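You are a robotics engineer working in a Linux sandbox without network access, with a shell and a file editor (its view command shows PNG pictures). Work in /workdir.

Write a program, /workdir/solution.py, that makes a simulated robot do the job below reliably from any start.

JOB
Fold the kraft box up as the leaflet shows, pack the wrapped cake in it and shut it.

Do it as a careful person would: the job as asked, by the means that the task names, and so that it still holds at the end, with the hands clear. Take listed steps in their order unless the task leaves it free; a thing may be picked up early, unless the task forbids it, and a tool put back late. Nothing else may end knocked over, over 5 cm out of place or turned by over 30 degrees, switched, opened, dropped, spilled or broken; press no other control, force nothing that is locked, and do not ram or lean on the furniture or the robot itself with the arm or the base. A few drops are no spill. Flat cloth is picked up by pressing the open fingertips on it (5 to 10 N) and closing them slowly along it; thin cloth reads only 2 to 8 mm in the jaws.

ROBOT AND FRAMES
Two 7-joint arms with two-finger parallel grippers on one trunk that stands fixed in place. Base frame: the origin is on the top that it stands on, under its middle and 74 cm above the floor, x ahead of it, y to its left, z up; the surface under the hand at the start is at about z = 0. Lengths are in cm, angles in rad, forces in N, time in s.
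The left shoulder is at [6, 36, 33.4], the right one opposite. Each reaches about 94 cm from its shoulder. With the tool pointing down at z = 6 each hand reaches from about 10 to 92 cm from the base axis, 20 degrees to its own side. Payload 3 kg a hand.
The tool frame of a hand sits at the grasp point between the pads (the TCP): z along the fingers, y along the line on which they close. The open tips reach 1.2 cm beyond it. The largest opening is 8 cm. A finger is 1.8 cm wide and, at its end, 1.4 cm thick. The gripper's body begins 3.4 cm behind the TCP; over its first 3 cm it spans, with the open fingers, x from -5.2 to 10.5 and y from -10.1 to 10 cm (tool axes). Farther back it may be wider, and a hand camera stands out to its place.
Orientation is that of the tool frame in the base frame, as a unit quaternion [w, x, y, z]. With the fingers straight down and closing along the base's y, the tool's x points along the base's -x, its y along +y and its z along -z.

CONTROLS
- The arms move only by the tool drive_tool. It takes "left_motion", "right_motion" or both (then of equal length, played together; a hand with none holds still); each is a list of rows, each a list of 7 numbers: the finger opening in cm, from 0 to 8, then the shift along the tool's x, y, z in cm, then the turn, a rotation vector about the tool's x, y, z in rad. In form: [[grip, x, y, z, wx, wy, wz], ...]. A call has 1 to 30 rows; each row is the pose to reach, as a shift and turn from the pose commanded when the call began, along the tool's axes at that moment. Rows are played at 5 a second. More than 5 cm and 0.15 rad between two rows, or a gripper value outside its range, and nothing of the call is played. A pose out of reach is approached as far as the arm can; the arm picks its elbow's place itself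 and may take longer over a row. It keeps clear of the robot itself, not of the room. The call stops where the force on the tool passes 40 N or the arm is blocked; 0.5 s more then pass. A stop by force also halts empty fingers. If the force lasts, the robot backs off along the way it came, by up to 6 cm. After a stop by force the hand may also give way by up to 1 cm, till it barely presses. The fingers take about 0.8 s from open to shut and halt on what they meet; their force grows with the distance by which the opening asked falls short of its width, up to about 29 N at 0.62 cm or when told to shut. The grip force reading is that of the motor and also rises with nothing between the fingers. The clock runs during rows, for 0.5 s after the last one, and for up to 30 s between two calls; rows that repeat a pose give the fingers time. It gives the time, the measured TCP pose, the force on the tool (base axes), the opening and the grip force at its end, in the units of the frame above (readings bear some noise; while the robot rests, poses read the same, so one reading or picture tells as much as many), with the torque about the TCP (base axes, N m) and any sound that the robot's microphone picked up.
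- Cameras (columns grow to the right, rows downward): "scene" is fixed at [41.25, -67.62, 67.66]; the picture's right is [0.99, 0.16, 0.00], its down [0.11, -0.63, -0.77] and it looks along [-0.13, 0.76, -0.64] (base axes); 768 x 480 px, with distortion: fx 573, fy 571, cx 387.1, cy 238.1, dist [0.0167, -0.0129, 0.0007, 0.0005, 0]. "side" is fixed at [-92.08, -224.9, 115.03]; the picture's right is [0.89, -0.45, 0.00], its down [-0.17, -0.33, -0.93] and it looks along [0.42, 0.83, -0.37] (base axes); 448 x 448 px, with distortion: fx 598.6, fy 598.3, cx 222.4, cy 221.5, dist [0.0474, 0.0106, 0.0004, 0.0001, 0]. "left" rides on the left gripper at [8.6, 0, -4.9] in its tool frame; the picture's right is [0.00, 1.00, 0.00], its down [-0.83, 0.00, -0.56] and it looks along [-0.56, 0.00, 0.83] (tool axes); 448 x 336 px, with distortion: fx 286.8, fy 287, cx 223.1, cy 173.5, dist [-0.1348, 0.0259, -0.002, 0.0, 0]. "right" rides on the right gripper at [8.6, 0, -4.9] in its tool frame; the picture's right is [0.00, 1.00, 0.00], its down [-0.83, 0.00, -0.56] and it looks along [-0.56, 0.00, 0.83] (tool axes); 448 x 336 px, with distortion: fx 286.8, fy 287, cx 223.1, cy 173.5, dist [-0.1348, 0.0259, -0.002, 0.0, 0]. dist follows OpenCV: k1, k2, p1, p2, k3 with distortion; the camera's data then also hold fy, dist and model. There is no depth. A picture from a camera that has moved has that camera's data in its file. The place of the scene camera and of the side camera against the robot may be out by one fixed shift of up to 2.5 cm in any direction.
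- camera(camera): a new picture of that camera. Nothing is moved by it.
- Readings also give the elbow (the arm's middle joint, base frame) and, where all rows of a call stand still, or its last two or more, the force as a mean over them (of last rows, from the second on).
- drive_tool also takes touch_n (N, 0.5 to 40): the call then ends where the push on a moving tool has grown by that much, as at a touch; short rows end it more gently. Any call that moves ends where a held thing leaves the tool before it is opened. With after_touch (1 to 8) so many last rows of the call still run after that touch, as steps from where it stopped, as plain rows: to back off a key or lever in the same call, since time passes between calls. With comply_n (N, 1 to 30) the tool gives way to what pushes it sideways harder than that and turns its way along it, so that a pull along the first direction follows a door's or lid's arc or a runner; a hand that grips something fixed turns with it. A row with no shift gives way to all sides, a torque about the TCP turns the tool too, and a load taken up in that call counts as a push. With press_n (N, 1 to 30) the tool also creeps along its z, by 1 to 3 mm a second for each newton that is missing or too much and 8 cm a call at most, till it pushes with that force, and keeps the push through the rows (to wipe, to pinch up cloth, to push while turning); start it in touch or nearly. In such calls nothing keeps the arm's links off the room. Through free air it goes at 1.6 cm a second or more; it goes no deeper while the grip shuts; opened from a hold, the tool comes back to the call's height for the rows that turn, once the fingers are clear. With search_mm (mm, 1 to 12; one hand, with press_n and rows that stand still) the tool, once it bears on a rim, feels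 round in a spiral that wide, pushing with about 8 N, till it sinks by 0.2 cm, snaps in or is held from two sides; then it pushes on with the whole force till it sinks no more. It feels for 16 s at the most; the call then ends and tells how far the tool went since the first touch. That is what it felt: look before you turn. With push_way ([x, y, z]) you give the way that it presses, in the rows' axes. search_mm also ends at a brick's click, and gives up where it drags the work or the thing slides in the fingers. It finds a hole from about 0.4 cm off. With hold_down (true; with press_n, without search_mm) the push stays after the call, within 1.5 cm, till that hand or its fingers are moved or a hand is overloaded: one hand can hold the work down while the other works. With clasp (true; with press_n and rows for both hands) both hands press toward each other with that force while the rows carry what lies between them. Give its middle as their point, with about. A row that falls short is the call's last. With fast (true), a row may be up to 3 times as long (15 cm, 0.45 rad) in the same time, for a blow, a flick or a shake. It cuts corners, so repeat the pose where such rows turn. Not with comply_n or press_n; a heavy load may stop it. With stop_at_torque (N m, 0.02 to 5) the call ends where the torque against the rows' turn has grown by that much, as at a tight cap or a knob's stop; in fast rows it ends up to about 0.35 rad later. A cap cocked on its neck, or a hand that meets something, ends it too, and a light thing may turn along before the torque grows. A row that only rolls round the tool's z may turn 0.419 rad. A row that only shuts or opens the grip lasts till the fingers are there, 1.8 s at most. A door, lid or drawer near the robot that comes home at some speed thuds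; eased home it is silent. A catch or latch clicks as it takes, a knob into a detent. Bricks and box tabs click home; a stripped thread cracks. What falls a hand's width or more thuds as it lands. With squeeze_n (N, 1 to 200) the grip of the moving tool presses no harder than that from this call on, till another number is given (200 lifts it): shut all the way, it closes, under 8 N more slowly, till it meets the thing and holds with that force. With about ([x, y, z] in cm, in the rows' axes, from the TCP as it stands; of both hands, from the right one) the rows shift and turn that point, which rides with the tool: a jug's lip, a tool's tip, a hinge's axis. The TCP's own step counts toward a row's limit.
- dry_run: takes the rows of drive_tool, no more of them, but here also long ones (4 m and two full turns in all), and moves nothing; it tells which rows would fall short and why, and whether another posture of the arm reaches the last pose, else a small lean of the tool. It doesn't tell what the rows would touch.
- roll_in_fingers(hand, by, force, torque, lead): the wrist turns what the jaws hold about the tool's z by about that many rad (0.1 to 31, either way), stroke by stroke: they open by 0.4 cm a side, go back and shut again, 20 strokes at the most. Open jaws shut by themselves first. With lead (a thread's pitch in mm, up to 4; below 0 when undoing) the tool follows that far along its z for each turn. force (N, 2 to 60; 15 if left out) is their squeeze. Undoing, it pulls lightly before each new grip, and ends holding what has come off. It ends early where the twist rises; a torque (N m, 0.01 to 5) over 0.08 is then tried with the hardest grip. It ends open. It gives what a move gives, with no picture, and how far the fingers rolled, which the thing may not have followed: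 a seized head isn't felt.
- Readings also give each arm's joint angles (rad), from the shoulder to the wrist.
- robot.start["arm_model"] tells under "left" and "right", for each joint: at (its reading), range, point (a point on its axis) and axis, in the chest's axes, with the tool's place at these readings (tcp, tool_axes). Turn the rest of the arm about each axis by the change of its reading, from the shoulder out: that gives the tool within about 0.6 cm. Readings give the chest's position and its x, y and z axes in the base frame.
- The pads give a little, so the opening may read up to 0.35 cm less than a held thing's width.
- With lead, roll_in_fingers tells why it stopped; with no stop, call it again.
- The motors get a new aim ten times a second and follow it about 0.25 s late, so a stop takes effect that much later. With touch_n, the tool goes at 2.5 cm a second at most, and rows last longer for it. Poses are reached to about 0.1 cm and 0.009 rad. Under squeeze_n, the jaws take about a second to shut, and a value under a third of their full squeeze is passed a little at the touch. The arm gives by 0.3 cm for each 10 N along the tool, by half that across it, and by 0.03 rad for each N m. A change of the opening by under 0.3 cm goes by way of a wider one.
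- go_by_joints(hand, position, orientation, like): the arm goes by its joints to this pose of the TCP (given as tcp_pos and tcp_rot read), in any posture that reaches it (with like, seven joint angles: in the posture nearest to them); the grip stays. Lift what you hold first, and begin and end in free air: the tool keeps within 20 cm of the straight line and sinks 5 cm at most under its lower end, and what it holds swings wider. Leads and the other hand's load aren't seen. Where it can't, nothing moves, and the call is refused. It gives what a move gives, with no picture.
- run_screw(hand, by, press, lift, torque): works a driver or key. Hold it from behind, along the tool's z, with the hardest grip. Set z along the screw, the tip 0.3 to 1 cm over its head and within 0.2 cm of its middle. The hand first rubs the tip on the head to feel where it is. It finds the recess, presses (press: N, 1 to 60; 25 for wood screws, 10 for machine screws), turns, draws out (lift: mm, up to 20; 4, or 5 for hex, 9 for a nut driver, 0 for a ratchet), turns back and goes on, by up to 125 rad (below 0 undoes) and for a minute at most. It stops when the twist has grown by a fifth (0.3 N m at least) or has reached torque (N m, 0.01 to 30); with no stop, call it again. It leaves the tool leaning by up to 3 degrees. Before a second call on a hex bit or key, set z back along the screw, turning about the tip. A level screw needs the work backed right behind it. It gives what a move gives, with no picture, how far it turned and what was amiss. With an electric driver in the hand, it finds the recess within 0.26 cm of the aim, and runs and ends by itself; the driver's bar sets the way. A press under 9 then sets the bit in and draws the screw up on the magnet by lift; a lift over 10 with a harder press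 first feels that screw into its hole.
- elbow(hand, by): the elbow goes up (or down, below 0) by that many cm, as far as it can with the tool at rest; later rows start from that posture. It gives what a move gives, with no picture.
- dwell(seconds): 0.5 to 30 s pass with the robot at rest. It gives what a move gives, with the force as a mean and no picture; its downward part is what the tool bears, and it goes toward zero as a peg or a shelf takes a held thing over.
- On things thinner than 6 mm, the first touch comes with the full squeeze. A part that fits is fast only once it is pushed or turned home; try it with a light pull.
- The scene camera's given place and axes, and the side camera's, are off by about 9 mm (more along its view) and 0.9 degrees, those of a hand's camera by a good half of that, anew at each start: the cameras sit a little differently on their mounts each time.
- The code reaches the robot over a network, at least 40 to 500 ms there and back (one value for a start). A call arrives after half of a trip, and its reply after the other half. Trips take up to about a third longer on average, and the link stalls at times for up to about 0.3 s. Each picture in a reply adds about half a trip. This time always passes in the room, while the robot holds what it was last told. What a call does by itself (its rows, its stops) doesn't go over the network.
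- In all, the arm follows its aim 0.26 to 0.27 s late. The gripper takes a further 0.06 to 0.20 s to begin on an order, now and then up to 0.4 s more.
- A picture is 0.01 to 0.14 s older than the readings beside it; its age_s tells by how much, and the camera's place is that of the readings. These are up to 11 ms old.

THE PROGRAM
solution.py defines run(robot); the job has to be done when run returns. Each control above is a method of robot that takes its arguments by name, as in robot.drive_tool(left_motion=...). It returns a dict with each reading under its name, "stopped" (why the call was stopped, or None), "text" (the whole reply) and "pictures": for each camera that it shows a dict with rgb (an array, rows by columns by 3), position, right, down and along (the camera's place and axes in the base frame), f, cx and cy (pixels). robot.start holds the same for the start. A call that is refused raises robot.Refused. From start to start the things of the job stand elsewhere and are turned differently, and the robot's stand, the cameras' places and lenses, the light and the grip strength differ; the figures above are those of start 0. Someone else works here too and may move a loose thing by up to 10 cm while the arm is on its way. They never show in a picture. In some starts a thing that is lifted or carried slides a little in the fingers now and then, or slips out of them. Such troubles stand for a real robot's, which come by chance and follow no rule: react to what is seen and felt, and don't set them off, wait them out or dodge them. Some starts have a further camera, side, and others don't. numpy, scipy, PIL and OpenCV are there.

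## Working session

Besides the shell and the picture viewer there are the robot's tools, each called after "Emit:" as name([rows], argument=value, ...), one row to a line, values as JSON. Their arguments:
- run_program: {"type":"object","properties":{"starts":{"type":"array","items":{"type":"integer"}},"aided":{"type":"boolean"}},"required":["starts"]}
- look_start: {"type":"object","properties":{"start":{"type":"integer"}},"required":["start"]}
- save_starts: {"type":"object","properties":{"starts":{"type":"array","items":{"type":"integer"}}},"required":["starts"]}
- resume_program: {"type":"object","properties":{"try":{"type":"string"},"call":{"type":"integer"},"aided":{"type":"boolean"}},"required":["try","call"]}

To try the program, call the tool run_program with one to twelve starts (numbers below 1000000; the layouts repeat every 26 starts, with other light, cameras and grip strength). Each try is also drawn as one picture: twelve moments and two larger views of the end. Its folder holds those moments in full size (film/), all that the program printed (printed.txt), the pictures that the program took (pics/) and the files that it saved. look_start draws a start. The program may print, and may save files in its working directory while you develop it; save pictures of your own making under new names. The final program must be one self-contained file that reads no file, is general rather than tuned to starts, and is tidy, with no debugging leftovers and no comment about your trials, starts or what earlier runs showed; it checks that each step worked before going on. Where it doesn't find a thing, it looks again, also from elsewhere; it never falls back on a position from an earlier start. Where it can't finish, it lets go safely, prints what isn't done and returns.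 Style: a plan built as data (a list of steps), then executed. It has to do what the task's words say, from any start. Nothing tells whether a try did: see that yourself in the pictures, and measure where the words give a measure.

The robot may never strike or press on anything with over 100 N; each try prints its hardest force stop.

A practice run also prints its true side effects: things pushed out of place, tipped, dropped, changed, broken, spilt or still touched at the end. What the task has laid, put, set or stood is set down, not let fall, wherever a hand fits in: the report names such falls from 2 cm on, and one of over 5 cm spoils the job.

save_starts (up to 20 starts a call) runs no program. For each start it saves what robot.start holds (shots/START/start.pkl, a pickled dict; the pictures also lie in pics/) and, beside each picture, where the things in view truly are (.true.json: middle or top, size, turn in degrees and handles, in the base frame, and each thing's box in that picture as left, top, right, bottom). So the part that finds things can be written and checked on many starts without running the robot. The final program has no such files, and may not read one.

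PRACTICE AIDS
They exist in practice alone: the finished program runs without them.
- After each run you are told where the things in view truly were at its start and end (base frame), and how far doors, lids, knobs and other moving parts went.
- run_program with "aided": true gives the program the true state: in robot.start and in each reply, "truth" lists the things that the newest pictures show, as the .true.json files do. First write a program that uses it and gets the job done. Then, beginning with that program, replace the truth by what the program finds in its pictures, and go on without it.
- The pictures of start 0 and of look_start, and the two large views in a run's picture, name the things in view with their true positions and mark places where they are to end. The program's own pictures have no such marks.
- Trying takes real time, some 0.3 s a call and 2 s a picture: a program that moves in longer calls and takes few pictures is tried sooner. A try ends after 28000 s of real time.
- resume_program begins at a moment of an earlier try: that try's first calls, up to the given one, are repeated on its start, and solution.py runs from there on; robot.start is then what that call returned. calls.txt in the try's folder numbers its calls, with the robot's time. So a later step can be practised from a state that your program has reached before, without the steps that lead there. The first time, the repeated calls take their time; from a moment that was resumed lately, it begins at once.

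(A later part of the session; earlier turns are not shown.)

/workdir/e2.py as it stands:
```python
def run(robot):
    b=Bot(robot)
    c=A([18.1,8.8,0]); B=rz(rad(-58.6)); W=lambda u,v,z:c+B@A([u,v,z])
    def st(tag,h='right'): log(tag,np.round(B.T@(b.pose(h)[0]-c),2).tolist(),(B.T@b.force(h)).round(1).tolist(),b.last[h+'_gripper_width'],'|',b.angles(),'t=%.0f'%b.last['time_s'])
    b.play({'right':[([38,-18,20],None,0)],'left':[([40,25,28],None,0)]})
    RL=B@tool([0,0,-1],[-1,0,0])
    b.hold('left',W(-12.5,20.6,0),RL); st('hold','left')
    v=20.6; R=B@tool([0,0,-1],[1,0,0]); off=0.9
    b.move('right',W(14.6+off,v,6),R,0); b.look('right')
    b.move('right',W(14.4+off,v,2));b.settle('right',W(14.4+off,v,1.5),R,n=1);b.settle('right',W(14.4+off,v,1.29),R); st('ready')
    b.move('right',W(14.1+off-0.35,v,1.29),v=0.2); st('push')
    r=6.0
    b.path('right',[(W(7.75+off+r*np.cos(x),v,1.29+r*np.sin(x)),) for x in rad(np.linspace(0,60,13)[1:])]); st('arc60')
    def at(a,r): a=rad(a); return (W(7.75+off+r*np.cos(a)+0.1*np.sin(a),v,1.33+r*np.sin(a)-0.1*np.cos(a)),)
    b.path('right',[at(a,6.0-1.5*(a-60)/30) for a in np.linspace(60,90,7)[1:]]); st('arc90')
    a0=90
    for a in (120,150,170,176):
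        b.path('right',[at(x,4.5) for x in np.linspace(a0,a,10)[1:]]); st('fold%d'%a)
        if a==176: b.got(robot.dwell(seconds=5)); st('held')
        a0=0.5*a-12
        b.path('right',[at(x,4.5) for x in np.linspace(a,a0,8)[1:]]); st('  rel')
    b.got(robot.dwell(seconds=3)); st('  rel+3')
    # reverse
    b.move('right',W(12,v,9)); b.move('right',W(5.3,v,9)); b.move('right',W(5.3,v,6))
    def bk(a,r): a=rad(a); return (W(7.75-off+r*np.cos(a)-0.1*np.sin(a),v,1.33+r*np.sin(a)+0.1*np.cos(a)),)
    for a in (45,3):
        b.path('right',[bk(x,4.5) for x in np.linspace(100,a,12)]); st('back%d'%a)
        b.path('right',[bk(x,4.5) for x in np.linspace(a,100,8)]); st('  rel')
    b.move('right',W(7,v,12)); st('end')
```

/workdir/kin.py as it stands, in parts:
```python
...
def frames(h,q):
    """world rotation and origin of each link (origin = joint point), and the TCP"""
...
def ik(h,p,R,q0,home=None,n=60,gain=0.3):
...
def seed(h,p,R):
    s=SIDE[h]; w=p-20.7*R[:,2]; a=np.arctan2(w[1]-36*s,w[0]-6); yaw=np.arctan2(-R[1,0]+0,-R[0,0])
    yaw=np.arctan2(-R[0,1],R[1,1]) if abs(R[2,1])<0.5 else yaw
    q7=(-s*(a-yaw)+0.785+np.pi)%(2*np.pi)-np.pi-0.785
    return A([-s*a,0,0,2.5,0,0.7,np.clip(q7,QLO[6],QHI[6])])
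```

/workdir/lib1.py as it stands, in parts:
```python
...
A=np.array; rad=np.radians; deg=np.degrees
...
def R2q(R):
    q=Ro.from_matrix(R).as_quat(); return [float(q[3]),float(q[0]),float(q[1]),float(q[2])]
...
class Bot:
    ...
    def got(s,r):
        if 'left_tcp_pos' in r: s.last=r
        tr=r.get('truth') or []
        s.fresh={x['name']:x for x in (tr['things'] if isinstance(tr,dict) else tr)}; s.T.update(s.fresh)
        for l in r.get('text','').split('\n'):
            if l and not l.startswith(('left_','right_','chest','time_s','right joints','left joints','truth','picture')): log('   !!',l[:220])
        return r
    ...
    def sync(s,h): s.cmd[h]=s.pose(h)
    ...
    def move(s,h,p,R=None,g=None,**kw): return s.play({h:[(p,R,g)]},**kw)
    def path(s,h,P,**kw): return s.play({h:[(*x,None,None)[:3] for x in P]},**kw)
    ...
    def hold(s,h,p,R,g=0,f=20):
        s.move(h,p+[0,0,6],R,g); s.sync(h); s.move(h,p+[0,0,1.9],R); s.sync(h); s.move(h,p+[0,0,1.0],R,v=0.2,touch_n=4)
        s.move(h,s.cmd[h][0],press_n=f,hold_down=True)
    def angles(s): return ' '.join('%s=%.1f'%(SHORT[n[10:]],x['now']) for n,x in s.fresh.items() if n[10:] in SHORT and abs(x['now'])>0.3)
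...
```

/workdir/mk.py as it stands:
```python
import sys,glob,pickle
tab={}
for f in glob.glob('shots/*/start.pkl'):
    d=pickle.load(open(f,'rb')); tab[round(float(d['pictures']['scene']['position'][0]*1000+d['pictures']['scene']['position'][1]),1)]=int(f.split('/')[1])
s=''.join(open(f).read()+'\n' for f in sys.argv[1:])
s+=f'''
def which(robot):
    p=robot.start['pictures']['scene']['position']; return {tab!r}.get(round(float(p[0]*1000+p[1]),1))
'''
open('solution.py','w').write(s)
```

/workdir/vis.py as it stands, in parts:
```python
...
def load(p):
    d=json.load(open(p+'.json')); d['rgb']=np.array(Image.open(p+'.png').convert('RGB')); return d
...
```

Emit:
run_program(starts=[5,6,8], aided=true)

```text
start 5: the program ran to its end; ended at 233 s after 123 calls; force stops 10, the hardest at 60 N; side effects: none; picture: runs/020_start5/film.png
truly, at the start (base frame, cm): kraft box middle [13.3, 17.0, 0.1], turned 72.0 degrees; wrapped cake middle [15.7, 59.2, 2.7], turned -117.0 degrees; kraft box inside top [12.9, 17.2, 0.2], turned 72.0 degrees; red t-shirt middle [16.0, 84.3, 1.1]; yellow t-shirt middle [-5.0, 84.3, 1.1]; cake tray middle [15.7, 59.2, 0.6], turned -117.0 degrees
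truly, at the end (base frame, cm): kraft box middle [13.3, 17.0, 0.1], turned 72.0 degrees; wrapped cake middle [15.7, 59.2, 2.7], turned -117.0 degrees; kraft box inside top [12.9, 17.2, 0.2], turned 72.0 degrees; kraft box front wall middle [22.4, 14.0, 0.1], turned to 0.0 degrees (shut 90.0, open 0.0); kraft box left front ear middle [18.9, 3.5, 0.1], turned to -0.0 degrees (shut 90.0, open 0.0); kraft box right front ear middle [25.8, 24.6, 0.1], turned to -0.0 degrees (shut 90.0, open 0.0); kraft box left outer wall middle [9.5, 5.5, 0.1], turned to -0.0 degrees (shut 90.0, open 0.0); kraft box left wall top middle [8.3, 1.8, 0.1], turned to 0.0 degrees (shut 90.0, open 0.0); kraft box left inner wall middle [7.1, -1.8, 0.1], turned to 0.0 degrees (shut 90.0, open 0.0); kraft box right outer wall middle [17.1, 28.6, 0.1], turned to 0.0 degrees (shut 90.0, open 0.0); kraft box back wall middle [4.0, 20.1, 0.1], turned to -0.0 degrees (shut 90.0, open 0.0); kraft box right wall top middle [18.2, 32.3, 0.1], turned to 0.0 degrees (shut 90.0, open 0.0); kraft box left back ear middle [0.7, 9.5, 0.1], turned to 0.0 degrees (shut 90.0, open 0.0); kraft box right inner wall middle [19.4, 35.9, 0.1], turned to 0.0 degrees (shut 90.0, open 0.0); kraft box lid middle [-5.1, 23.0, 0.1], turned to -0.0 degrees (shut 90.0, open 0.0); kraft box left lid wing middle [-8.4, 13.1, 0.1], turned to 0.0 degrees (shut 90.0, open 0.0)
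truly, parts that move: kraft box left front ear turns from 90 (shut) to 0 (open) degrees: -0 at the start, -0 to -0 on the way, -0 at the end; kraft box left inner wall turns from 90 (shut) to 0 (open) degrees: 0 at the start, 0 to 0 on the way, 0 at the end; kraft box left wall top turns from 90 (shut) to 0 (open) degrees: 0 at the start, 0 to 0 on the way, 0 at the end; kraft box left outer wall turns from 90 (shut) to 0 (open) degrees: -0 at the start, -0 to -0 on the way, -0 at the end; kraft box front wall turns from 90 (shut) to 0 (open) degrees: 0 at the start, 0 to 0 on the way, 0 at the end; kraft box right front ear turns from 90 (shut) to 0 (open) degrees: -0 at the start, -0 to -0 on the way, -0 at the end; kraft box right outer wall turns from 90 (shut) to 0 (open) degrees: 0 at the start, 0 to 0 on the way, 0 at the end; kraft box left back ear turns from 90 (shut) to 0 (open) degrees: 0 at the start, 0 to 0 on the way, 0 at the end

start 6: the program ran to its end; ended at 242 s after 123 calls; force stops 14, the hardest at 62 N; side effects: none; picture: runs/020_start6/film.png
truly, at the start (base frame, cm): kraft box middle [9.5, 19.4, 0.1], turned 60.0 degrees; wrapped cake middle [12.0, 62.5, 2.7], turned -174.0 degrees; kraft box inside top [9.2, 19.6, 0.2], turned 60.0 degrees; cake tray middle [12.0, 62.5, 0.6], turned -174.0 degrees; red t-shirt middle [16.0, 94.3, 1.1]; yellow t-shirt middle [-5.0, 94.3, 1.1]
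truly, at the end (base frame, cm): kraft box middle [9.5, 19.4, 0.1], turned 60.0 degrees; wrapped cake middle [12.0, 62.5, 2.7], turned -174.0 degrees; kraft box inside top [9.2, 19.6, 0.2], turned 60.0 degrees; kraft box front wall middle [17.9, 14.6, 0.1], turned to 0.0 degrees (shut 90.0, open 0.0); kraft box left front ear middle [12.3, 5.0, 0.1], turned to -0.0 degrees (shut 90.0, open 0.0); kraft box right front ear middle [23.3, 24.3, 0.1], turned to -0.0 degrees (shut 90.0, open 0.0); kraft box left outer wall middle [3.4, 8.8, 0.1], turned to -0.0 degrees (shut 90.0, open 0.0); kraft box left wall top middle [1.5, 5.5, 0.1], turned to 0.0 degrees (shut 90.0, open 0.0); kraft box right outer wall middle [15.6, 30.0, 0.1], turned to 0.0 degrees (shut 90.0, open 0.0); kraft box left inner wall middle [-0.4, 2.2, 0.1], turned to 0.0 degrees (shut 90.0, open 0.0); kraft box right wall top middle [17.5, 33.3, 0.1], turned to 0.0 degrees (shut 90.0, open 0.0); kraft box back wall middle [1.1, 24.3, 0.1], turned to -0.0 degrees (shut 90.0, open 0.0); kraft box right inner wall middle [19.4, 36.6, 0.1], turned to 0.0 degrees (shut 90.0, open 0.0); kraft box left back ear middle [-4.3, 14.6, 0.1], turned to 0.0 degrees (shut 90.0, open 0.0); kraft box lid middle [-7.2, 29.0, 0.1], turned to -0.0 degrees (shut 90.0, open 0.0); kraft box left lid wing middle [-12.5, 20.0, 0.1], turned to 0.0 degrees (shut 90.0, open 0.0)
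truly, parts that move: kraft box left front ear turns from 90 (shut) to 0 (open) degrees: -0 at the start, -0 to -0 on the way, -0 at the end; kraft box front wall turns from 90 (shut) to 0 (open) degrees: 0 at the start, 0 to 0 on the way, 0 at the end; kraft box left inner wall turns from 90 (shut) to 0 (open) degrees: 0 at the start, 0 to 0 on the way, 0 at the end; kraft box left wall top turns from 90 (shut) to 0 (open) degrees: 0 at the start, 0 to 0 on the way, 0 at the end; kraft box left outer wall turns from 90 (shut) to 0 (open) degrees: -0 at the start, -0 to -0 on the way, -0 at the end; kraft box right front ear turns from 90 (shut) to 0 (open) degrees: -0 at the start, -0 to -0 on the way, -0 at the end; kraft box right outer wall turns from 90 (shut) to 0 (open) degrees: 0 at the start, 0 to 0 on the way, 0 at the end; kraft box right wall top turns from 90 (shut) to 0 (open) degrees: 0 at the start, 0 to 0 on the way, 0 at the end

start 8: the program ran to its end; ended at 250 s after 114 calls; force stops 15, the hardest at 58 N; side effects: pressed on wall right with the arm or base; picture: runs/020_start8/film.png
truly, at the start (base frame, cm): kraft box middle [18.6, 23.5, 0.1], turned 94.0 degrees; wrapped cake middle [8.6, 69.0, 2.7], turned -117.0 degrees; kraft box inside top [18.2, 23.5, 0.2], turned 94.0 degrees; cake tray middle [8.6, 69.0, 0.6], turned -117.0 degrees; kraft box left front ear middle [29.0, 13.2, 0.1], turned to -0.0 degrees (shut 90.0, open 0.0); kraft box front wall middle [28.3, 24.3, 0.1], turned to 0.0 degrees (shut 90.0, open 0.0); yellow t-shirt middle [0.0, 99.3, 1.1]; kraft box left wall top middle [19.9, 7.6, 0.1], turned to 0.0 degrees (shut 90.0, open 0.0); kraft box left inner wall middle [20.1, 3.8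, 0.1], turned to 0.0 degrees (shut 90.0, open 0.0); kraft box left outer wall middle [19.6, 11.4, 0.1], turned to -0.0 degrees (shut 90.0, open 0.0); red t-shirt middle [21.0, 99.3, 1.1]; kraft box right front ear middle [27.3, 35.3, 0.1], turned to -0.0 degrees (shut 90.0, open 0.0)
truly, at the end (base frame, cm): kraft box middle [18.6, 23.5, 0.1], turned 94.0 degrees; wrapped cake middle [8.6, 69.0, 2.7], turned -117.0 degrees; kraft box inside top [18.2, 23.5, 0.2], turned 94.0 degrees; kraft box left front ear middle [29.0, 13.2, 0.1], turned to -0.0 degrees (shut 90.0, open 0.0); kraft box left wall top middle [19.9, 7.6, 0.1], turned to 0.0 degrees (shut 90.0, open 0.0); kraft box left outer wall middle [19.6, 11.4, 0.1], turned to -0.0 degrees (shut 90.0, open 0.0); kraft box left inner wall middle [20.1, 3.8, 0.1], turned to 0.0 degrees (shut 90.0, open 0.0); kraft box front wall middle [28.3, 24.3, 0.1], turned to 0.0 degrees (shut 90.0, open 0.0); kraft box left back ear middle [10.0, 11.8, 0.1], turned to 0.0 degrees (shut 90.0, open 0.0); kraft box back wall middle [9.0, 22.8, 0.1], turned to -0.0 degrees (shut 90.0, open 0.0); kraft box left lid wing middle [0.1, 11.6, 0.1], turned to 0.0 degrees (shut 90.0, open 0.0); kraft box right front ear middle [27.3, 35.3, 0.1], turned to -0.0 degrees (shut 90.0, open 0.0); kraft box right outer wall middle [17.7, 35.7, 0.1], turned to 0.0 degrees (shut 90.0, open 0.0); kraft box lid middle [-0.6, 22.1, 0.1], turned to -0.0 degrees (shut 90.0, open 0.0); kraft box right wall top middle [17.4, 39.5, 0.1], turned to 0.0 degrees (shut 90.0, open 0.0); kraft box right inner wall middle [17.1, 43.3, 0.1], turned to 0.0 degrees (shut 90.0, open 0.0)
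truly, parts that move: kraft box left front ear turns from 90 (shut) to 0 (open) degrees: -0 at the start, -0 to -0 on the way, -0 at the end; kraft box front wall turns from 90 (shut) to 0 (open) degrees: 0 at the start, 0 to 0 on the way, 0 at the end; kraft box left wall top turns from 90 (shut) to 0 (open) degrees: 0 at the start, 0 to 0 on the way, 0 at the end; kraft box left inner wall turns from 90 (shut) to 0 (open) degrees: 0 at the start, 0 to 0 on the way, 0 at the end; kraft box left outer wall turns from 90 (shut) to 0 (open) degrees: -0 at the start, -0 to -0 on the way, -0 at the end; kraft box right front ear turns from 90 (shut) to 0 (open) degrees: -0 at the start, -0 to -0 on the way, -0 at the end; kraft box left back ear turns from 90 (shut) to 0 (open) degrees: 0 at the start, 0 to 0 on the way, 0 at the end; kraft box back wall turns from 90 (shut) to 0 (open) degrees: -0 at the start, -0 to -0 on the way, -0 at the end
```

```bash
cd /workdir; grep -v refused runs/020_start5/log.txt | cut -c1-170 | head -50; cat runs/020_*/log.txt | grep '!!' | sed 's/[0-9.-]\+/N/g' | cut -c1-200 | sort | uniq -c | sort -rn | head -20;  cat runs/020_*/log.txt | grep refused | cut -c1-220 | sort | uniq -c | head
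```

```text
  go right [ 0.64 -0.3   0.09  2.89 -0.45  0.94  1.06] [ 0.62 -0.3   0.1   2.89 -0.44  0.93  1.05]
  go left [ 0.97 -0.24  0.    2.87 -0.    0.52 -0.6 ] [ 0.94 -0.24  0.03  2.88  0.02  0.51 -0.62]
   !! right hand out of reach, approached as far as the arm can: row 2 (row 2: the arm would meet the other arm; short by 0.6 cm and 0.0 rad)
stop 23.1 [1.11, -0.49, 0.459, 2.866, 0.15, 1.227, 1.381] [1.025, -0.36, 0.442, 2.768, 0.063, 1.196, 1.367] [0.1, -0.1, -0.4]
   !! right hand out of reach, approached as far as the arm can: row 4 (row 4: the arm would meet the other arm; short by 1.6 cm and 0.0 rad)
stop 19.7 [0.871, -0.621, 0.234, 2.962, -0.127, 1.216, 1.105] [0.84, -0.333, 0.305, 2.731, -0.141, 1.176, 1.192] [-0.1, 0.5, 0.2]
   !! right hand out of reach, approached as far as the arm can: row 4 (row 4: the arm would meet the other arm; short by 2.1 cm and 0.0 rad)
stop 19.9 [0.843, -0.588, 0.209, 2.953, -0.173, 1.187, 1.093] [0.831, -0.328, 0.278, 2.738, -0.168, 1.161, 1.178] [-0.7, -0.1, 0.0]
  go right [ 0.57 -0.2   0.02  2.76 -0.11  1.07 -2.48] [ 0.58 -0.2  -0.    2.76 -0.11  1.07 -2.48]
  go left [ 0.97 -0.24  0.    2.87 -0.    0.52 -0.6 ] [ 0.94 -0.24  0.03  2.88  0.02  0.51 -0.62]
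   !! right hand out of reach, approached as far as the arm can: row 4 (row 4: the arm would meet the other arm; short by 1.5 cm and 0.0 rad)
stop 19.4 [0.88, -0.595, 0.237, 2.957, 0.26, 1.269, -2.241] [0.841, -0.298, 0.25, 2.717, 0.218, 1.21, -2.21] [0.5, 0.8, 0.5]
   !! right hand out of reach, approached as far as the arm can: row 6 (row 6: the arm would meet the other arm; short by 0.9 cm and 0.0 rad)
   !! stops so far: 1, the hardest at 51 N
   !! stopped in row 7 (left hand): the force on the tool passed its limit at 51 N (the readings are from after the stop) (hand on the other arm); the commanded pose is n
stop 16.8 [0.637, -0.332, 0.056, 2.796, -0.028, 1.178, -2.44] [2.145, -0.274, -1.26, 2.553, -0.168, 1.168, -2.072] [0.9, -0.6, -1.0]
   !! stops so far: 1, the hardest at 51 N
   !! stops so far: 1, the hardest at 51 N
   !! right hand out of reach, approached as far as the arm can: row 7 (row 7: the arm would meet the other arm; short by 1.2 cm and 0.0 rad)
   !! stops so far: 2, the hardest at 59 N
   !! stopped in row 7 (left hand): the force on the tool passed its limit at 59 N (the readings are from after the stop) (hand on the other arm); the commanded pose is n
stop 16.6 [1.775, -0.487, -1.199, 2.759, -0.494, 1.176, -2.065] [2.557, -0.257, -1.681, 2.529, -0.161, 1.063, -2.093] [-0.6, -0.2, 0.2]
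   !! stops so far: 2, the hardest at 59 N
   !! stops so far: 2, the hardest at 59 N
  go right [ 0.64 -0.28  0.07  2.86 -0.41  0.96 -2.13] [ 0.64 -0.29  0.07  2.87 -0.41  0.96 -2.13]
   !! stops so far: 2, the hardest at 59 N
  go left [ 0.97 -0.24  0.    2.87 -0.    0.52 -2.17] [ 0.99 -0.24 -0.02  2.87 -0.01  0.51 -2.17]
   !! stops so far: 2, the hardest at 59 N
   !! right hand out of reach, approached as far as the arm can: row 3 (row 3: the arm would meet the other arm; short by 0.9 cm and 0.0 rad)
   !! stops so far: 2, the hardest at 59 N
stop 21.3 [1.075, -0.595, 0.323, 2.925, 0.077, 1.281, -1.881] [0.993, -0.368, 0.314, 2.751, -0.007, 1.232, -1.876] [-0.6, 0.3, 0.1]
   !! stops so far: 2, the hardest at 59 N
   !! stops so far: 2, the hardest at 59 N
   !! right hand out of reach, approached as far as the arm can: row 5 (row 5: the arm would meet the other arm; short by 2.5 cm and 0.0 rad)
   !! stops so far: 2, the hardest at 59 N
stop 18.2 [0.658, -0.141, 0.028, 2.564, -0.394, 1.114, -2.208] [0.756, -0.051, 0.143, 2.449, -0.295, 1.182, -2.07] [-0.3, -0.7, 0.6]
   !! stops so far: 2, the hardest at 59 N
   !! stops so far: 2, the hardest at 59 N
   !! right hand out of reach, approached as far as the arm can: row 4 (row 4: the arm would meet the other arm; short by 2.4 cm and 0.0 rad)
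   !! stops so far: 2, the hardest at 59 N
stop 19.9 [0.956, -0.487, 0.262, 3.004, -0.058, 1.084, -1.943] [0.911, -0.236, 0.279, 2.777, -0.11, 1.068, -1.895] [0.1, 0.3, -0.1]
   !! stops so far: 2, the hardest at 59 N
   !! stops so far: 2, the hardest at 59 N
  go right [ 0.51 -0.19  0.    2.76  0.03  1.08 -2.65] [ 0.53 -0.19 -0.02  2.75  0.03  1.08 -2.65]
   !! stops so far: 2, the hardest at 59 N
  go left [ 0.99 -0.2   0.06  2.8  -0.45  0.68 -3.29] [ 1.03 -0.2   0.02  2.8  -0.45  0.68 -3.29]
   !! stops so far: 2, the hardest at 59 N
   !! stops so far: 3, the hardest at 59 N
   !! stopped in row 4 (left hand): the force on the tool passed its limit at 59 N (the readings are from after the stop) (hand on the other arm); the commanded pose is n
stop 23.7 [0.691, -0.412, 0.098, 2.965, 0.206, 1.073, -2.515] [1.998, -0.745, -1.326, 2.822, -0.536, 1.145, -1.822] [-0.8, -0.1, 0.2]
    315    !! stops so far: N, the hardest at N N
     88    !! right hand out of reach, approached as far as the arm can: row N (row N: the arm would meet the other arm; short by N cm and N rad)
     80    !! hardest press of base, trunk or arm so far: N N
     34    !! stopped in row N (left hand): the force on the tool passed its limit at N N (the readings are from after the stop) (hand on the other arm); the commanded pose is now the measured one
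     12    !! the right forearm leant on something, up to N N
     10    !! right hand out of reach, approached as far as the arm can: row N (row N: the arm would meet the robot's body; short by N cm and N rad)
     10    !! right hand out of reach, approached as far as the arm can: row N (row N: joint N, N at its end (N is at the shoulder); short by N cm and N rad)
      7    !! stopped in row N (right hand): the arm was blocked (forearm on something outside); the commanded pose is now the measured one
      5    !! stopped in row N (right hand): the force on the tool passed its limit at N N (the readings are from after the stop) (hand on the other arm); the commanded pose is now the measured one
      5    !! right hand out of reach, approached as far as the arm can: row N (row N: joint N at its end (N is at the shoulder); short by N cm and N rad)
      1    !! stopped in row N (right hand): the arm was blocked; the commanded pose is now the measured one
      1    !! stopped (right hand): the arm was blocked (forearm on something outside); the commanded pose is now the measured one
      2 refused it found no way there; nothing moved
```

```bash
cd /workdir; cat > /tmp/g.py <<'EOF'
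exec(open('lib1.py').read()); exec(open('kin.py').read())
import pickle,glob
S=[x for f in sorted(glob.glob('runs/020_*/guard.pkl')) for x in pickle.load(open(f,'rb'))]
def pts(h,q):
    F,p,R=frames(h,q); return dict(sh=F[0][0],el=F[3][0],wr=F[4][0],j7=F[6][0]-10.7*R[:,2],fl=F[6][0],tcp=p),R
def sd(a,b,c,d):
    t=np.linspace(0,1,41)[:,None]; P=a+(b-a)*t; Q=c+(d-c)*t; M=np.linalg.norm(P[:,None]-Q[None],axis=2); return M.min()
for ql,qr,q1,n,stop,F in S:
    if not n or stop: continue
    (L,RL),(R,RR)=pts('left',ql),pts('right',qr)
    sw=abs(qr[2]-q1[2])
    f=lambda a,b,c,d: sd(L[a],L[b],R[c],R[d])
    d=R['tcp']-L['tcp']; d/=np.linalg.norm(d)
    print('tcp %.1f fl %.1f j7 %.1f wr %.1f | axis %.1f wr-fl %.1f fore %.1f el %.1f| dq3 %.2f'%(*[np.linalg.norm(L[k]-R[k]) for k in('tcp','fl','j7','wr')],f('j7','tcp','j7','tcp'),f('wr','fl','wr','fl'),f('el','wr','el','wr'),np.linalg.norm(L['el']-R['el']),sw),(RL.T@d).round(1),(RR.T@-d).round(1))
EOF
python3 /tmp/g.py
```

```text
tcp 23.1 fl 19.9 j7 17.3 wr 25.6 | axis 17.3 wr-fl 19.8 fore 25.6 el 73.5| dq3 0.02 [-0.7 -0.7 -0.2] [-0.7  0.7 -0.2]
tcp 19.7 fl 15.0 j7 10.3 wr 24.1 | axis 10.3 wr-fl 15.0 fore 24.1 el 72.2| dq3 0.07 [-0.9 -0.2 -0.2] [-0.2  0.9 -0.2]
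tcp 20.0 fl 15.3 j7 10.3 wr 24.5 | axis 10.3 wr-fl 15.3 fore 24.5 el 72.1| dq3 0.07 [-1.  -0.2 -0.2] [-0.2  1.  -0.3]
tcp 19.4 fl 14.7 j7 10.1 wr 24.0 | axis 10.1 wr-fl 14.7 fore 24.0 el 71.5| dq3 0.01 [-0.9 -0.5 -0.2] [ 0.4 -0.9 -0.3]
tcp 21.3 fl 17.0 j7 13.0 wr 24.5 | axis 13.0 wr-fl 17.0 fore 24.5 el 74.0| dq3 0.01 [-0.5  0.8 -0.2] [ 0.5 -0.8 -0.2]
tcp 18.2 fl 14.0 j7 10.4 wr 22.7 | axis 10.4 wr-fl 14.0 fore 22.7 el 66.6| dq3 0.11 [ 0.4  0.9 -0.3] [-0.4 -0.9 -0.2]
tcp 19.8 fl 15.3 j7 10.9 wr 23.6 | axis 10.7 wr-fl 15.3 fore 23.6 el 70.2| dq3 0.02 [-0.4  0.9 -0. ] [ 0.4 -0.8 -0.4]
tcp 25.4 fl 18.1 j7 10.8 wr 26.9 | axis 10.8 wr-fl 18.1 fore 26.9 el 81.6| dq3 0.06 [ 0.7  0.7 -0.3] [ 0.6 -0.7 -0.5]
tcp 18.8 fl 13.4 j7 9.4 wr 25.7 | axis 9.2 wr-fl 13.4 fore 25.7 el 78.6| dq3 0.23 [ 0.8  0.5 -0.1] [ 0.4 -0.8 -0.4]
tcp 13.9 fl 14.0 j7 17.1 wr 27.4 | axis 11.7 wr-fl 14.0 fore 27.4 el 82.0| dq3 1.40 [ 0.2  0.8 -0.5] [-0.9 -0.1  0.4]
tcp 14.5 fl 14.4 j7 17.2 wr 27.0 | axis 11.3 wr-fl 14.4 fore 27.0 el 81.7| dq3 0.15 [ 0.2  0.8 -0.6] [-0.9 -0.1  0.5]
tcp 25.9 fl 22.4 j7 20.3 wr 26.7 | axis 19.1 wr-fl 22.4 fore 26.7 el 61.1| dq3 0.00 [-0.2  0.8 -0.5] [-1.  -0.3  0.1]
tcp 15.3 fl 14.8 j7 16.1 wr 24.5 | axis 14.7 wr-fl 14.8 fore 24.5 el 65.7| dq3 0.02 [-0.7 -0.7  0. ] [ 0.7  0.7 -0.1]
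tcp 10.4 fl 14.6 j7 19.6 wr 27.4 | axis 10.4 wr-fl 14.6 fore 27.4 el 68.8| dq3 0.03 [-1.   0.1  0.2] [ 1.  -0.2  0.1]
tcp 13.3 fl 15.2 j7 18.6 wr 26.9 | axis 12.3 wr-fl 15.2 fore 26.9 el 65.1| dq3 1.06 [-0.3 -0.9 -0.4] [ 0.9 -0.1  0.5]
tcp 12.4 fl 15.5 j7 19.8 wr 26.1 | axis 11.9 wr-fl 15.5 fore 26.1 el 62.9| dq3 1.38 [-0.6 -0.7 -0.3] [ 0.7 -0.4  0.5]
tcp 27.3 fl 19.7 j7 11.6 wr 25.4 | axis 11.6 wr-fl 19.7 fore 25.4 el 70.6| dq3 0.00 [-0.1  0.9 -0.3] [-0.   0.9 -0.4]
tcp 26.2 fl 18.8 j7 11.3 wr 25.4 | axis 11.3 wr-fl 18.8 fore 25.4 el 73.5| dq3 0.01 [ 0.1  0.9 -0.4] [ 0.1  0.9 -0.4]
tcp 20.1 fl 15.9 j7 14.7 wr 24.5 | axis 14.6 wr-fl 15.9 fore 24.5 el 86.5| dq3 0.22 [ 0.7  0.7 -0.2] [ 0.7  0.7 -0.3]
tcp 15.7 fl 14.1 j7 13.0 wr 28.0 | axis 12.5 wr-fl 14.1 fore 28.0 el 89.5| dq3 0.01 [ 0.5  0.8 -0.3] [-0.9  0.5  0.2]
tcp 17.7 fl 14.4 j7 11.0 wr 27.0 | axis 11.0 wr-fl 14.4 fore 27.0 el 92.6| dq3 0.06 [ 0.1  1.  -0.2] [-1.   0.2 -0.2]
tcp 8.2 fl 9.3 j7 12.7 wr 24.2 | axis 8.2 wr-fl 9.3 fore 24.2 el 85.2| dq3 1.55 [-0.7 -0.7 -0.1] [-0.7 -0.8  0.1]
tcp 19.1 fl 17.9 j7 17.0 wr 23.4 | axis 16.7 wr-fl 17.9 fore 23.4 el 61.0| dq3 0.05 [-0.9 -0.4 -0.3] [-0.9 -0.4  0.1]
tcp 15.8 fl 15.2 j7 15.0 wr 22.6 | axis 14.9 wr-fl 15.2 fore 22.6 el 60.4| dq3 0.30 [-1.  -0.2 -0.1] [-1.  -0.2  0. ]
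tcp 13.4 fl 13.4 j7 14.0 wr 23.4 | axis 11.0 wr-fl 13.4 fore 23.4 el 69.0| dq3 1.27 [-0.8  0.1 -0.6] [-0.8 -0.1  0.5]
tcp 22.4 fl 18.3 j7 14.1 wr 24.8 | axis 14.1 wr-fl 18.3 fore 24.8 el 66.7| dq3 0.88 [-0.   1.  -0.2] [-0.1 -1.  -0.2]
tcp 22.5 fl 18.2 j7 13.8 wr 25.7 | axis 13.8 wr-fl 18.2 fore 25.7 el 71.4| dq3 0.01 [-0.1  0.9 -0.3] [ 0.1 -1.  -0.1]
tcp 26.8 fl 22.5 j7 18.3 wr 26.5 | axis 18.1 wr-fl 22.5 fore 26.5 el 70.1| dq3 0.01 [-0.7  0.7 -0. ] [ 0.6 -0.7 -0.4]
tcp 18.9 fl 16.1 j7 13.3 wr 29.0 | axis 13.2 wr-fl 16.1 fore 29.0 el 92.2| dq3 0.12 [-0.3  1.   0. ] [-0.4  0.9 -0.3]
tcp 9.0 fl 13.3 j7 18.9 wr 26.9 | axis 7.9 wr-fl 13.3 fore 26.9 el 67.9| dq3 0.28 [ 0.3  0.8 -0.5] [0.1 0.6 0.8]
tcp 15.8 fl 14.4 j7 12.8 wr 24.8 | axis 12.8 wr-fl 14.4 fore 24.8 el 75.1| dq3 1.34 [-0.9  0.5 -0.1] [-0.5 -0.8 -0. ]
tcp 20.8 fl 19.5 j7 18.3 wr 26.4 | axis 16.5 wr-fl 19.5 fore 26.4 el 76.6| dq3 0.16 [-0.9 -0.3  0.3] [ 0.3 -0.8 -0.5]
tcp 21.6 fl 20.4 j7 19.3 wr 26.9 | axis 18.1 wr-fl 20.4 fore 26.9 el 78.9| dq3 0.12 [-0.9 -0.4  0.3] [ 0.4 -0.8 -0.4]
tcp 24.4 fl 19.8 j7 17.0 wr 26.0 | axis 16.0 wr-fl 19.8 fore 26.0 el 65.5| dq3 0.02 [-1. -0.  0.] [ 0.  -0.8 -0.5]
tcp 22.9 fl 20.7 j7 20.9 wr 26.4 | axis 20.0 wr-fl 20.7 fore 26.4 el 70.6| dq3 0.01 [-0.9 -0.4  0. ] [ 0.4 -0.9 -0.3]
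tcp 22.4 fl 20.4 j7 21.0 wr 26.0 | axis 20.2 wr-fl 20.3 fore 26.0 el 71.3| dq3 0.01 [-0.9 -0.5 -0.1] [ 0.4 -0.9 -0.2]
tcp 15.6 fl 13.9 j7 13.1 wr 28.2 | axis 13.0 wr-fl 13.9 fore 28.2 el 82.5| dq3 0.27 [ 0.5 -0.8  0. ] [-0.5  0.9 -0.2]
tcp 16.9 fl 13.3 j7 10.6 wr 22.8 | axis 9.7 wr-fl 13.3 fore 22.8 el 66.9| dq3 0.00 [-0.8 -0.5  0.1] [-0.4  0.8 -0.5]
tcp 22.8 fl 18.7 j7 14.9 wr 24.3 | axis 14.9 wr-fl 18.7 fore 24.3 el 77.6| dq3 0.10 [-0.8 -0.6 -0.1] [-0.6  0.8 -0.3]
tcp 20.4 fl 15.8 j7 11.2 wr 24.6 | axis 10.6 wr-fl 15.8 fore 24.6 el 75.2| dq3 0.13 [-1.  -0.3  0.1] [-0.2  0.8 -0.5]
tcp 15.7 fl 15.9 j7 18.0 wr 26.0 | axis 15.6 wr-fl 15.9 fore 26.0 el 61.4| dq3 0.32 [ 0.4 -0.9 -0.1] [-0.9 -0.4  0. ]
tcp 16.8 fl 15.1 j7 14.3 wr 26.4 | axis 14.0 wr-fl 15.1 fore 26.4 el 68.8| dq3 0.07 [ 0.2 -1.   0.1] [-1.  -0.1 -0.3]
tcp 10.1 fl 14.7 j7 20.4 wr 29.3 | axis 9.9 wr-fl 14.7 fore 29.3 el 75.7| dq3 0.18 [-0.8 -0.6 -0.2] [-0.7  0.5  0.6]
tcp 9.1 fl 10.0 j7 12.1 wr 24.1 | axis 8.8 wr-fl 10.0 fore 24.1 el 87.3| dq3 1.55 [-0.8 -0.6 -0.2] [-0.7 -0.6  0.3]
tcp 14.1 fl 13.3 j7 13.3 wr 27.8 | axis 12.8 wr-fl 13.3 fore 27.8 el 86.9| dq3 0.03 [-0.3 -0.9 -0.3] [-0.3 -1.   0.1]
tcp 14.1 fl 13.3 j7 13.3 wr 27.8 | axis 12.8 wr-fl 13.3 fore 27.8 el 87.0| dq3 0.00 [-0.3 -0.9 -0.3] [-0.3 -1.   0.2]
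tcp 20.4 fl 16.1 j7 12.0 wr 24.7 | axis 10.8 wr-fl 16.0 fore 24.7 el 67.1| dq3 0.05 [-1.  -0.2  0.1] [-0.8 -0.1 -0.6]
tcp 20.7 fl 16.1 j7 11.6 wr 23.4 | axis 10.9 wr-fl 16.1 fore 23.4 el 68.5| dq3 0.01 [-0.9 -0.5  0.1] [-0.7 -0.4 -0.5]
tcp 24.0 fl 19.5 j7 15.1 wr 25.1 | axis 15.1 wr-fl 19.5 fore 25.1 el 74.4| dq3 0.02 [-0.7 -0.7 -0.2] [-0.7 -0.7 -0.3]
tcp 19.5 fl 14.9 j7 11.2 wr 24.2 | axis 11.2 wr-fl 14.9 fore 24.2 el 82.3| dq3 1.38 [-0.6 -0.7 -0.4] [-0.8  0.6 -0.1]
tcp 18.2 fl 14.1 j7 11.5 wr 23.9 | axis 11.5 wr-fl 14.1 fore 23.9 el 87.3| dq3 0.22 [-0.7 -0.7 -0.3] [-0.7  0.7 -0.2]
tcp 21.9 fl 16.3 j7 10.6 wr 26.2 | axis 10.6 wr-fl 16.3 fore 26.2 el 91.3| dq3 0.00 [-0.3 -0.9 -0.3] [-0.9  0.4 -0.3]
tcp 29.0 fl 19.9 j7 11.2 wr 23.0 | axis 11.2 wr-fl 19.9 fore 23.0 el 64.9| dq3 0.00 [ 0.9 -0.1 -0.5] [ 0.2  0.9 -0.5]
tcp 28.7 fl 19.7 j7 11.2 wr 22.7 | axis 11.2 wr-fl 19.7 fore 22.7 el 64.8| dq3 0.00 [ 0.9 -0.2 -0.5] [ 0.2  0.9 -0.4]
tcp 26.3 fl 17.6 j7 10.3 wr 22.7 | axis 10.3 wr-fl 17.6 fore 22.7 el 76.7| dq3 0.00 [ 0.8 -0.2 -0.6] [ 0.2  0.9 -0.3]
```

```bash
cd /workdir; cat > /tmp/g2.py <<'EOF'
exec(open('lib1.py').read()); exec(open('kin.py').read())
import pickle,glob
S=[x for f in sorted(glob.glob('runs/020_*/guard.pkl')) for x in pickle.load(open(f,'rb'))]
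def caps(h,q,sg):
    F,p,R=frames(h,q); T=lambda *x:p+R@A(x); w=F[4][0]; R5=F[4][1]; R6=F[5][1]
    return dict(axis=(T(0,0,-13),T(0,0,-25),4.5),handle=(T(-2,0,-12.5),T(-6.3,0,-12.5),2.6),palm=(T(0,-7.7,-6),T(0,7.7,-6),2.8),l6=(T(0,0,-20.7),w,4.8),
      fork=(w+R5@[0,8*sg,0],w+R5@[0,7*sg,-12],5.),fore=(w+R5@[0,0,-22],F[3][0],6.),cam=(T(4,0,-8),T(9.8,0,-6.6),1.7),fing=(T(0,0,0),T(0,0,-4),1.6))
def sd(a,b,c,d):
    t=np.linspace(0,1,31)[:,None]; P=a+(b-a)*t; Q=c+(d-c)*t; return np.linalg.norm(P[:,None]-Q[None],axis=2).min()
for ql,qr,q1,n,stop,F in S:
    o=''
    for sg in (1,-1):
        L,R=caps('left',ql,sg),caps('right',qr,sg)
        D=sorted((sd(a[0],a[1],c[0],c[1])-a[2]-c[2],k,m) for k,a in L.items() for m,c in R.items())
        o+=' | '+' '.join('%.1f %s-%s'%x for x in D[:(2 if sg==1 else 1)])
    if n or stop: print('F' if stop else ' ','%.1f'%abs(qr[2]-q1[2]),o)
EOF
python3 /tmp/g2.py | sort | cut -c1-100
```

```text
  0.0  | -0.1 axis-axis 0.0 axis-fork | -0.1 axis-axis
  0.0  | -0.1 axis-fork 2.8 l6-fork | 5.7 l6-handle
  0.0  | -0.1 l6-axis 0.1 axis-axis | -0.1 l6-axis
  0.0  | -0.2 palm-palm 3.1 axis-axis | -0.2 palm-palm
  0.0  | -0.4 axis-axis 0.7 axis-fork | -0.4 axis-axis
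  0.0  | -0.4 l6-axis -0.1 axis-axis | -0.4 l6-axis
  0.0  | -0.5 axis-axis 1.1 l6-axis | -0.5 axis-axis
  0.0  | -0.6 axis-axis 0.5 l6-axis | -0.6 axis-axis
  0.0  | -0.6 axis-axis 0.8 l6-axis | -0.6 axis-axis
  0.0  | -0.6 axis-axis 0.9 l6-axis | -0.6 axis-axis
  0.0  | -0.6 axis-l6 -0.4 axis-axis | -0.6 axis-l6
  0.0  | -1.0 palm-cam 2.2 handle-axis | -1.0 palm-cam
  0.0  | -1.7 palm-cam 2.3 l6-fork | -1.7 palm-cam
  0.0  | -2.0 handle-l6 -1.8 handle-axis | -2.0 handle-l6
  0.0  | -2.5 handle-axis -2.1 handle-l6 | -2.5 handle-axis
  0.0  | 0.5 palm-palm 0.9 handle-palm | 0.5 palm-palm
  0.0  | 0.6 palm-palm 0.7 handle-palm | 0.6 palm-palm
  0.0  | 1.2 palm-palm 2.5 axis-handle | 1.2 palm-palm
  0.0  | 2.1 handle-handle 2.4 axis-fork | 2.1 handle-handle
  0.0  | 2.7 axis-axis 3.4 l6-l6 | 0.9 fork-axis
  0.0  | 4.1 handle-l6 4.3 handle-axis | -0.0 fork-axis
  0.0  | 4.5 axis-axis 5.1 l6-axis | 0.4 fork-axis
  0.0  | 5.1 palm-palm 5.4 handle-handle | 0.2 fork-axis
  0.0  | 5.7 palm-palm 6.6 handle-cam | -0.3 fork-axis
  0.0  | 6.9 l6-axis 7.0 handle-l6 | 0.3 fork-axis
  0.0  | 7.1 palm-palm 7.7 handle-cam | 0.1 fork-axis
  0.1  | -0.5 axis-axis 0.7 l6-l6 | -0.5 axis-axis
  0.1  | -0.6 axis-axis -0.0 l6-axis | -0.6 axis-axis
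  0.1  | -0.6 axis-axis 0.7 l6-axis | -0.6 axis-axis
  0.1  | -0.6 l6-axis -0.3 axis-axis | -0.6 l6-axis
  0.1  | -1.8 palm-handle 1.2 palm-axis | -1.8 palm-handle
  0.1  | 0.2 axis-fork 0.4 axis-axis | 0.4 axis-axis
  0.1  | 0.4 palm-palm 2.1 palm-axis | 0.4 palm-palm
  0.1  | 0.8 axis-axis 1.0 axis-handle | 0.8 axis-axis
  0.1  | 0.8 palm-fing 1.4 axis-palm | 0.8 palm-fing
  0.1  | 3.7 handle-handle 4.7 axis-axis | 0.2 fork-axis
  0.1  | 6.4 handle-l6 6.7 handle-axis | 0.0 fork-axis
  0.2  | -0.2 palm-palm 0.2 axis-fork | -0.2 palm-palm
  0.2  | -0.7 l6-axis -0.5 axis-axis | -0.7 l6-axis
  0.2  | 0.4 axis-fork 1.3 palm-cam | 1.3 palm-cam
  0.2  | 1.1 palm-palm 1.3 axis-palm | 1.1 palm-palm
  0.2  | 4.3 handle-l6 4.6 handle-axis | 0.1 fork-axis
  0.3  | -0.9 palm-fing -0.2 axis-palm | -0.9 palm-fing
  0.3  | -2.4 handle-handle 0.3 axis-fork | -2.4 handle-handle
  0.3  | 0.6 palm-palm 1.1 palm-handle | 0.6 palm-palm
  0.3  | 1.9 palm-handle 1.9 palm-palm | 1.9 palm-handle
  0.9  | -0.6 palm-palm 3.5 axis-axis | -0.6 palm-palm
  1.1  | -1.7 handle-cam 0.9 axis-fork | -1.7 handle-cam
  1.3  | -0.0 palm-palm 0.3 handle-handle | -0.0 palm-palm
  1.3  | -1.2 l6-handle -1.0 axis-handle | -1.2 l6-handle
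  1.4  | 0.1 handle-handle 1.1 axis-fork | 0.1 handle-handle
  1.4  | 0.2 palm-fing 2.2 axis-palm | 0.2 palm-fing
  1.4  | 0.3 axis-fork 1.4 handle-cam | 1.4 handle-cam
  1.5  | -2.7 axis-handle -2.2 handle-axis | -2.7 axis-handle
  1.5  | -3.6 handle-handle -3.1 handle-axis | -3.6 handle-handle
F 0.0  | 0.1 palm-palm 3.6 cam-handle | 0.1 palm-palm
F 0.0  | 0.4 palm-palm 3.8 l6-fork | 0.4 palm-palm
F 0.0  | 0.8 palm-palm 5.2 palm-axis | 0.8 palm-palm
F 0.0  | 0.9 palm-palm 5.5 axis-fork | 0.9 palm-palm
F 0.1  | -0.6 palm-palm 1.2 axis-handle | -0.6 palm-palm
F 0.1  | -0.9 palm-cam 1.7 fing-palm | -0.9 palm-cam
F 0.1  | -0.9 palm-palm 1.4 axis-handle | -0.9 palm-palm
F 0.1  | 0.0 palm-palm 3.6 l6-fork | 0.0 palm-palm
F 0.1  | 0.7 palm-cam 4.3 palm-palm | 0.7 palm-cam
F 0.1  | 0.8 handle-axis 0.8 handle-palm | 0.8 handle-axis
F 0.1  | 1.0 palm-palm 2.9 axis-axis | 1.0 palm-palm
F 0.1  | 2.5 palm-palm 3.0 palm-handle | 2.5 palm-palm
F 0.2  | -0.4 palm-palm 1.2 handle-handle | -0.4 palm-palm
F 0.2  | -0.5 palm-palm 0.1 cam-cam | -0.5 palm-palm
F 0.3  | -1.1 palm-palm -0.5 cam-handle | -1.1 palm-palm
F 0.3  | 0.4 palm-palm 1.4 palm-fing | 0.4 palm-palm
F 0.3  | 1.7 palm-handle 2.4 palm-palm | 1.7 palm-handle
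F 0.4  | -0.7 palm-cam 0.9 palm-palm | -0.7 palm-cam
F 0.4  | -0.8 palm-palm 1.1 fing-palm | -0.8 palm-palm
F 0.5  | 2.2 handle-axis 2.4 handle-handle | 2.2 handle-axis
F 0.9  | 0.7 handle-palm 2.7 palm-palm | 0.7 handle-palm
F 0.9  | 2.4 palm-cam 4.2 axis-cam | 2.4 palm-cam
F 1.0  | 9.4 palm-handle 13.4 palm-axis | 9.4 palm-handle
F 1.2  | -1.0 palm-cam 1.4 palm-palm | -1.0 palm-cam
F 1.3  | 1.5 handle-axis 2.2 handle-handle | 1.5 handle-axis
F 1.4  | -0.3 palm-palm 6.4 axis-palm | -0.3 palm-palm
F 1.4  | -0.4 cam-palm 2.2 palm-palm | -0.4 cam-palm
F 1.4  | -0.5 cam-palm 5.7 cam-axis | -0.5 cam-palm
F 1.4  | 0.6 palm-cam 1.9 cam-palm | 0.6 palm-cam
F 1.4  | 0.6 palm-palm 3.5 handle-handle | 0.6 palm-palm
F 1.5  | -0.3 palm-palm 2.0 handle-palm | -0.3 palm-palm
F 1.5  | -0.3 palm-palm 3.9 handle-handle | -0.3 palm-palm
F 1.5  | 0.8 palm-palm 2.6 cam-handle | 0.8 palm-palm
F 1.6  | 2.2 handle-axis 3.0 palm-palm | 2.2 handle-axis
F 1.7  | -0.4 palm-palm 3.3 palm-fing | -0.4 palm-palm
F 1.7  | 0.0 palm-palm 0.9 handle-handle | 0.0 palm-palm
F 1.7  | 0.7 palm-palm 1.1 axis-fork | 0.7 palm-palm
```

```bash
cd /workdir
cat >> kin.py <<'EOF'
def caps(h,q):
    F,p,R=frames(h,q); T=lambda *x:p+R@A(x); w=F[4][0]; R5=F[4][1]
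    return dict(axis=(T(0,0,-13),T(0,0,-25),4.4),palm=(T(0,-8,-6),T(0,8,-6),3.0),l6=(T(0,0,-20.7),w,4.7),
      fork=(w+R5@[0,-8,0],w+R5@[0,-7,-12],5.),fore=(w+R5@[0,0,-22],F[3][0],6.5),cam=(T(4,0,-8),T(9.8,0,-6.6),1.9),box=(T(-3.6,0,-6.2),T(-3.6,0,-8),2.2),fing=(T(0,0,0),T(0,0,-4),1.7),upper=(F[0][0],F[2][0],6.5))
def segd(a,b,c,d):
    u=b-a;v=d-c;w=a-c; uu,uv,vv,uw,vw=u@u,u@v,v@v,u@w,v@w; D=uu*vv-uv*uv
    s=np.clip((uv*vw-vv*uw)/D,0,1) if D>1e-9 else 0.; t=np.clip((uv*s+vw)/vv,0,1); s=np.clip((uv*t-uw)/uu,0,1)
    return np.linalg.norm(w+s*u-t*v)
def gap(ql,qr):
    L,R=caps('left',ql),caps('right',qr)
    return min((round(segd(a[0],a[1],c[0],c[1])-a[2]-c[2],1),k,m) for k,a in L.items() for m,c in R.items())
def goto(b,h,p,R):
    q0=seed(h,p,R); q,e=ik(h,A(p,float),R,q0,q0)
    b.got(b.r.go_by_joints(hand=h,position=list(map(float,p)),orientation=R2q(R),like=list(map(float,q)))); b.sync(h)
EOF
sed -i "s/'truth','picture'/'truth','picture','stops so','hardest press','taken'/" lib1.py
python3 - <<'EOF'
s=open('e2.py').read()
s=s.replace("b.hold('left',W(-12.5,20.6,0),RL); st('hold','left')","goto(b,'left',W(-12.5,20.6,12),RL); b.hold('left',W(-12.5,20.6,0),RL); st('hold','left')")
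s=s.replace("'t=%.0f'%b.last['time_s'])","'t=%.0f'%b.last['time_s'],gap(b.last['left_joint angles'],b.last['right_joint angles']),np.round(b.last[h+'_joint angles'],1))")
s=s.replace("b.move('right',W(14.6+off,v,6),R,0);","goto(b,'right',W(12,v-4,12),R); b.move('right',W(14.6+off,v,6),R,0);")
s=s.replace("b.move('right',W(14.1+off-0.35,v,1.29),v=0.2); st('push')\n    r=6.0","b.move('right',W(14.1+off,v,1.29),v=0.2); b.path('right',[b.cmd['right']]*2,press_n=6,push_way=[-1,0,0]); st('push'); b.sync('right')\n    r=6.35")
s=s.replace("b.path('right',[(W(7.75+off+r*np.cos(x),v,1.29+r*np.sin(x)),) for x in rad(np.linspace(0,60,13)[1:])]); st('arc60')",
"""for a0,a1 in ((0,6),(6,25),(25,55)):
        p0=b.cmd['right'][0]; b.path('right',[(p0+B@A([r*(np.cos(x)-np.cos(rad(a0))),0,r*(np.sin(x)-np.sin(rad(a0)))]),) for x in rad(np.linspace(a0,a1,7)[1:])],press_n=5,push_way=[-1,0,0]); st('arc%d'%a1)
    b.sync('right')
    if 'rw=1.' in b.angles() or 'rw' not in b.angles(): return""")
open('e2.py','w').write(s)
EOF
python3 mk.py lib1.py kin.py e2.py
```

```text
(no output)
```

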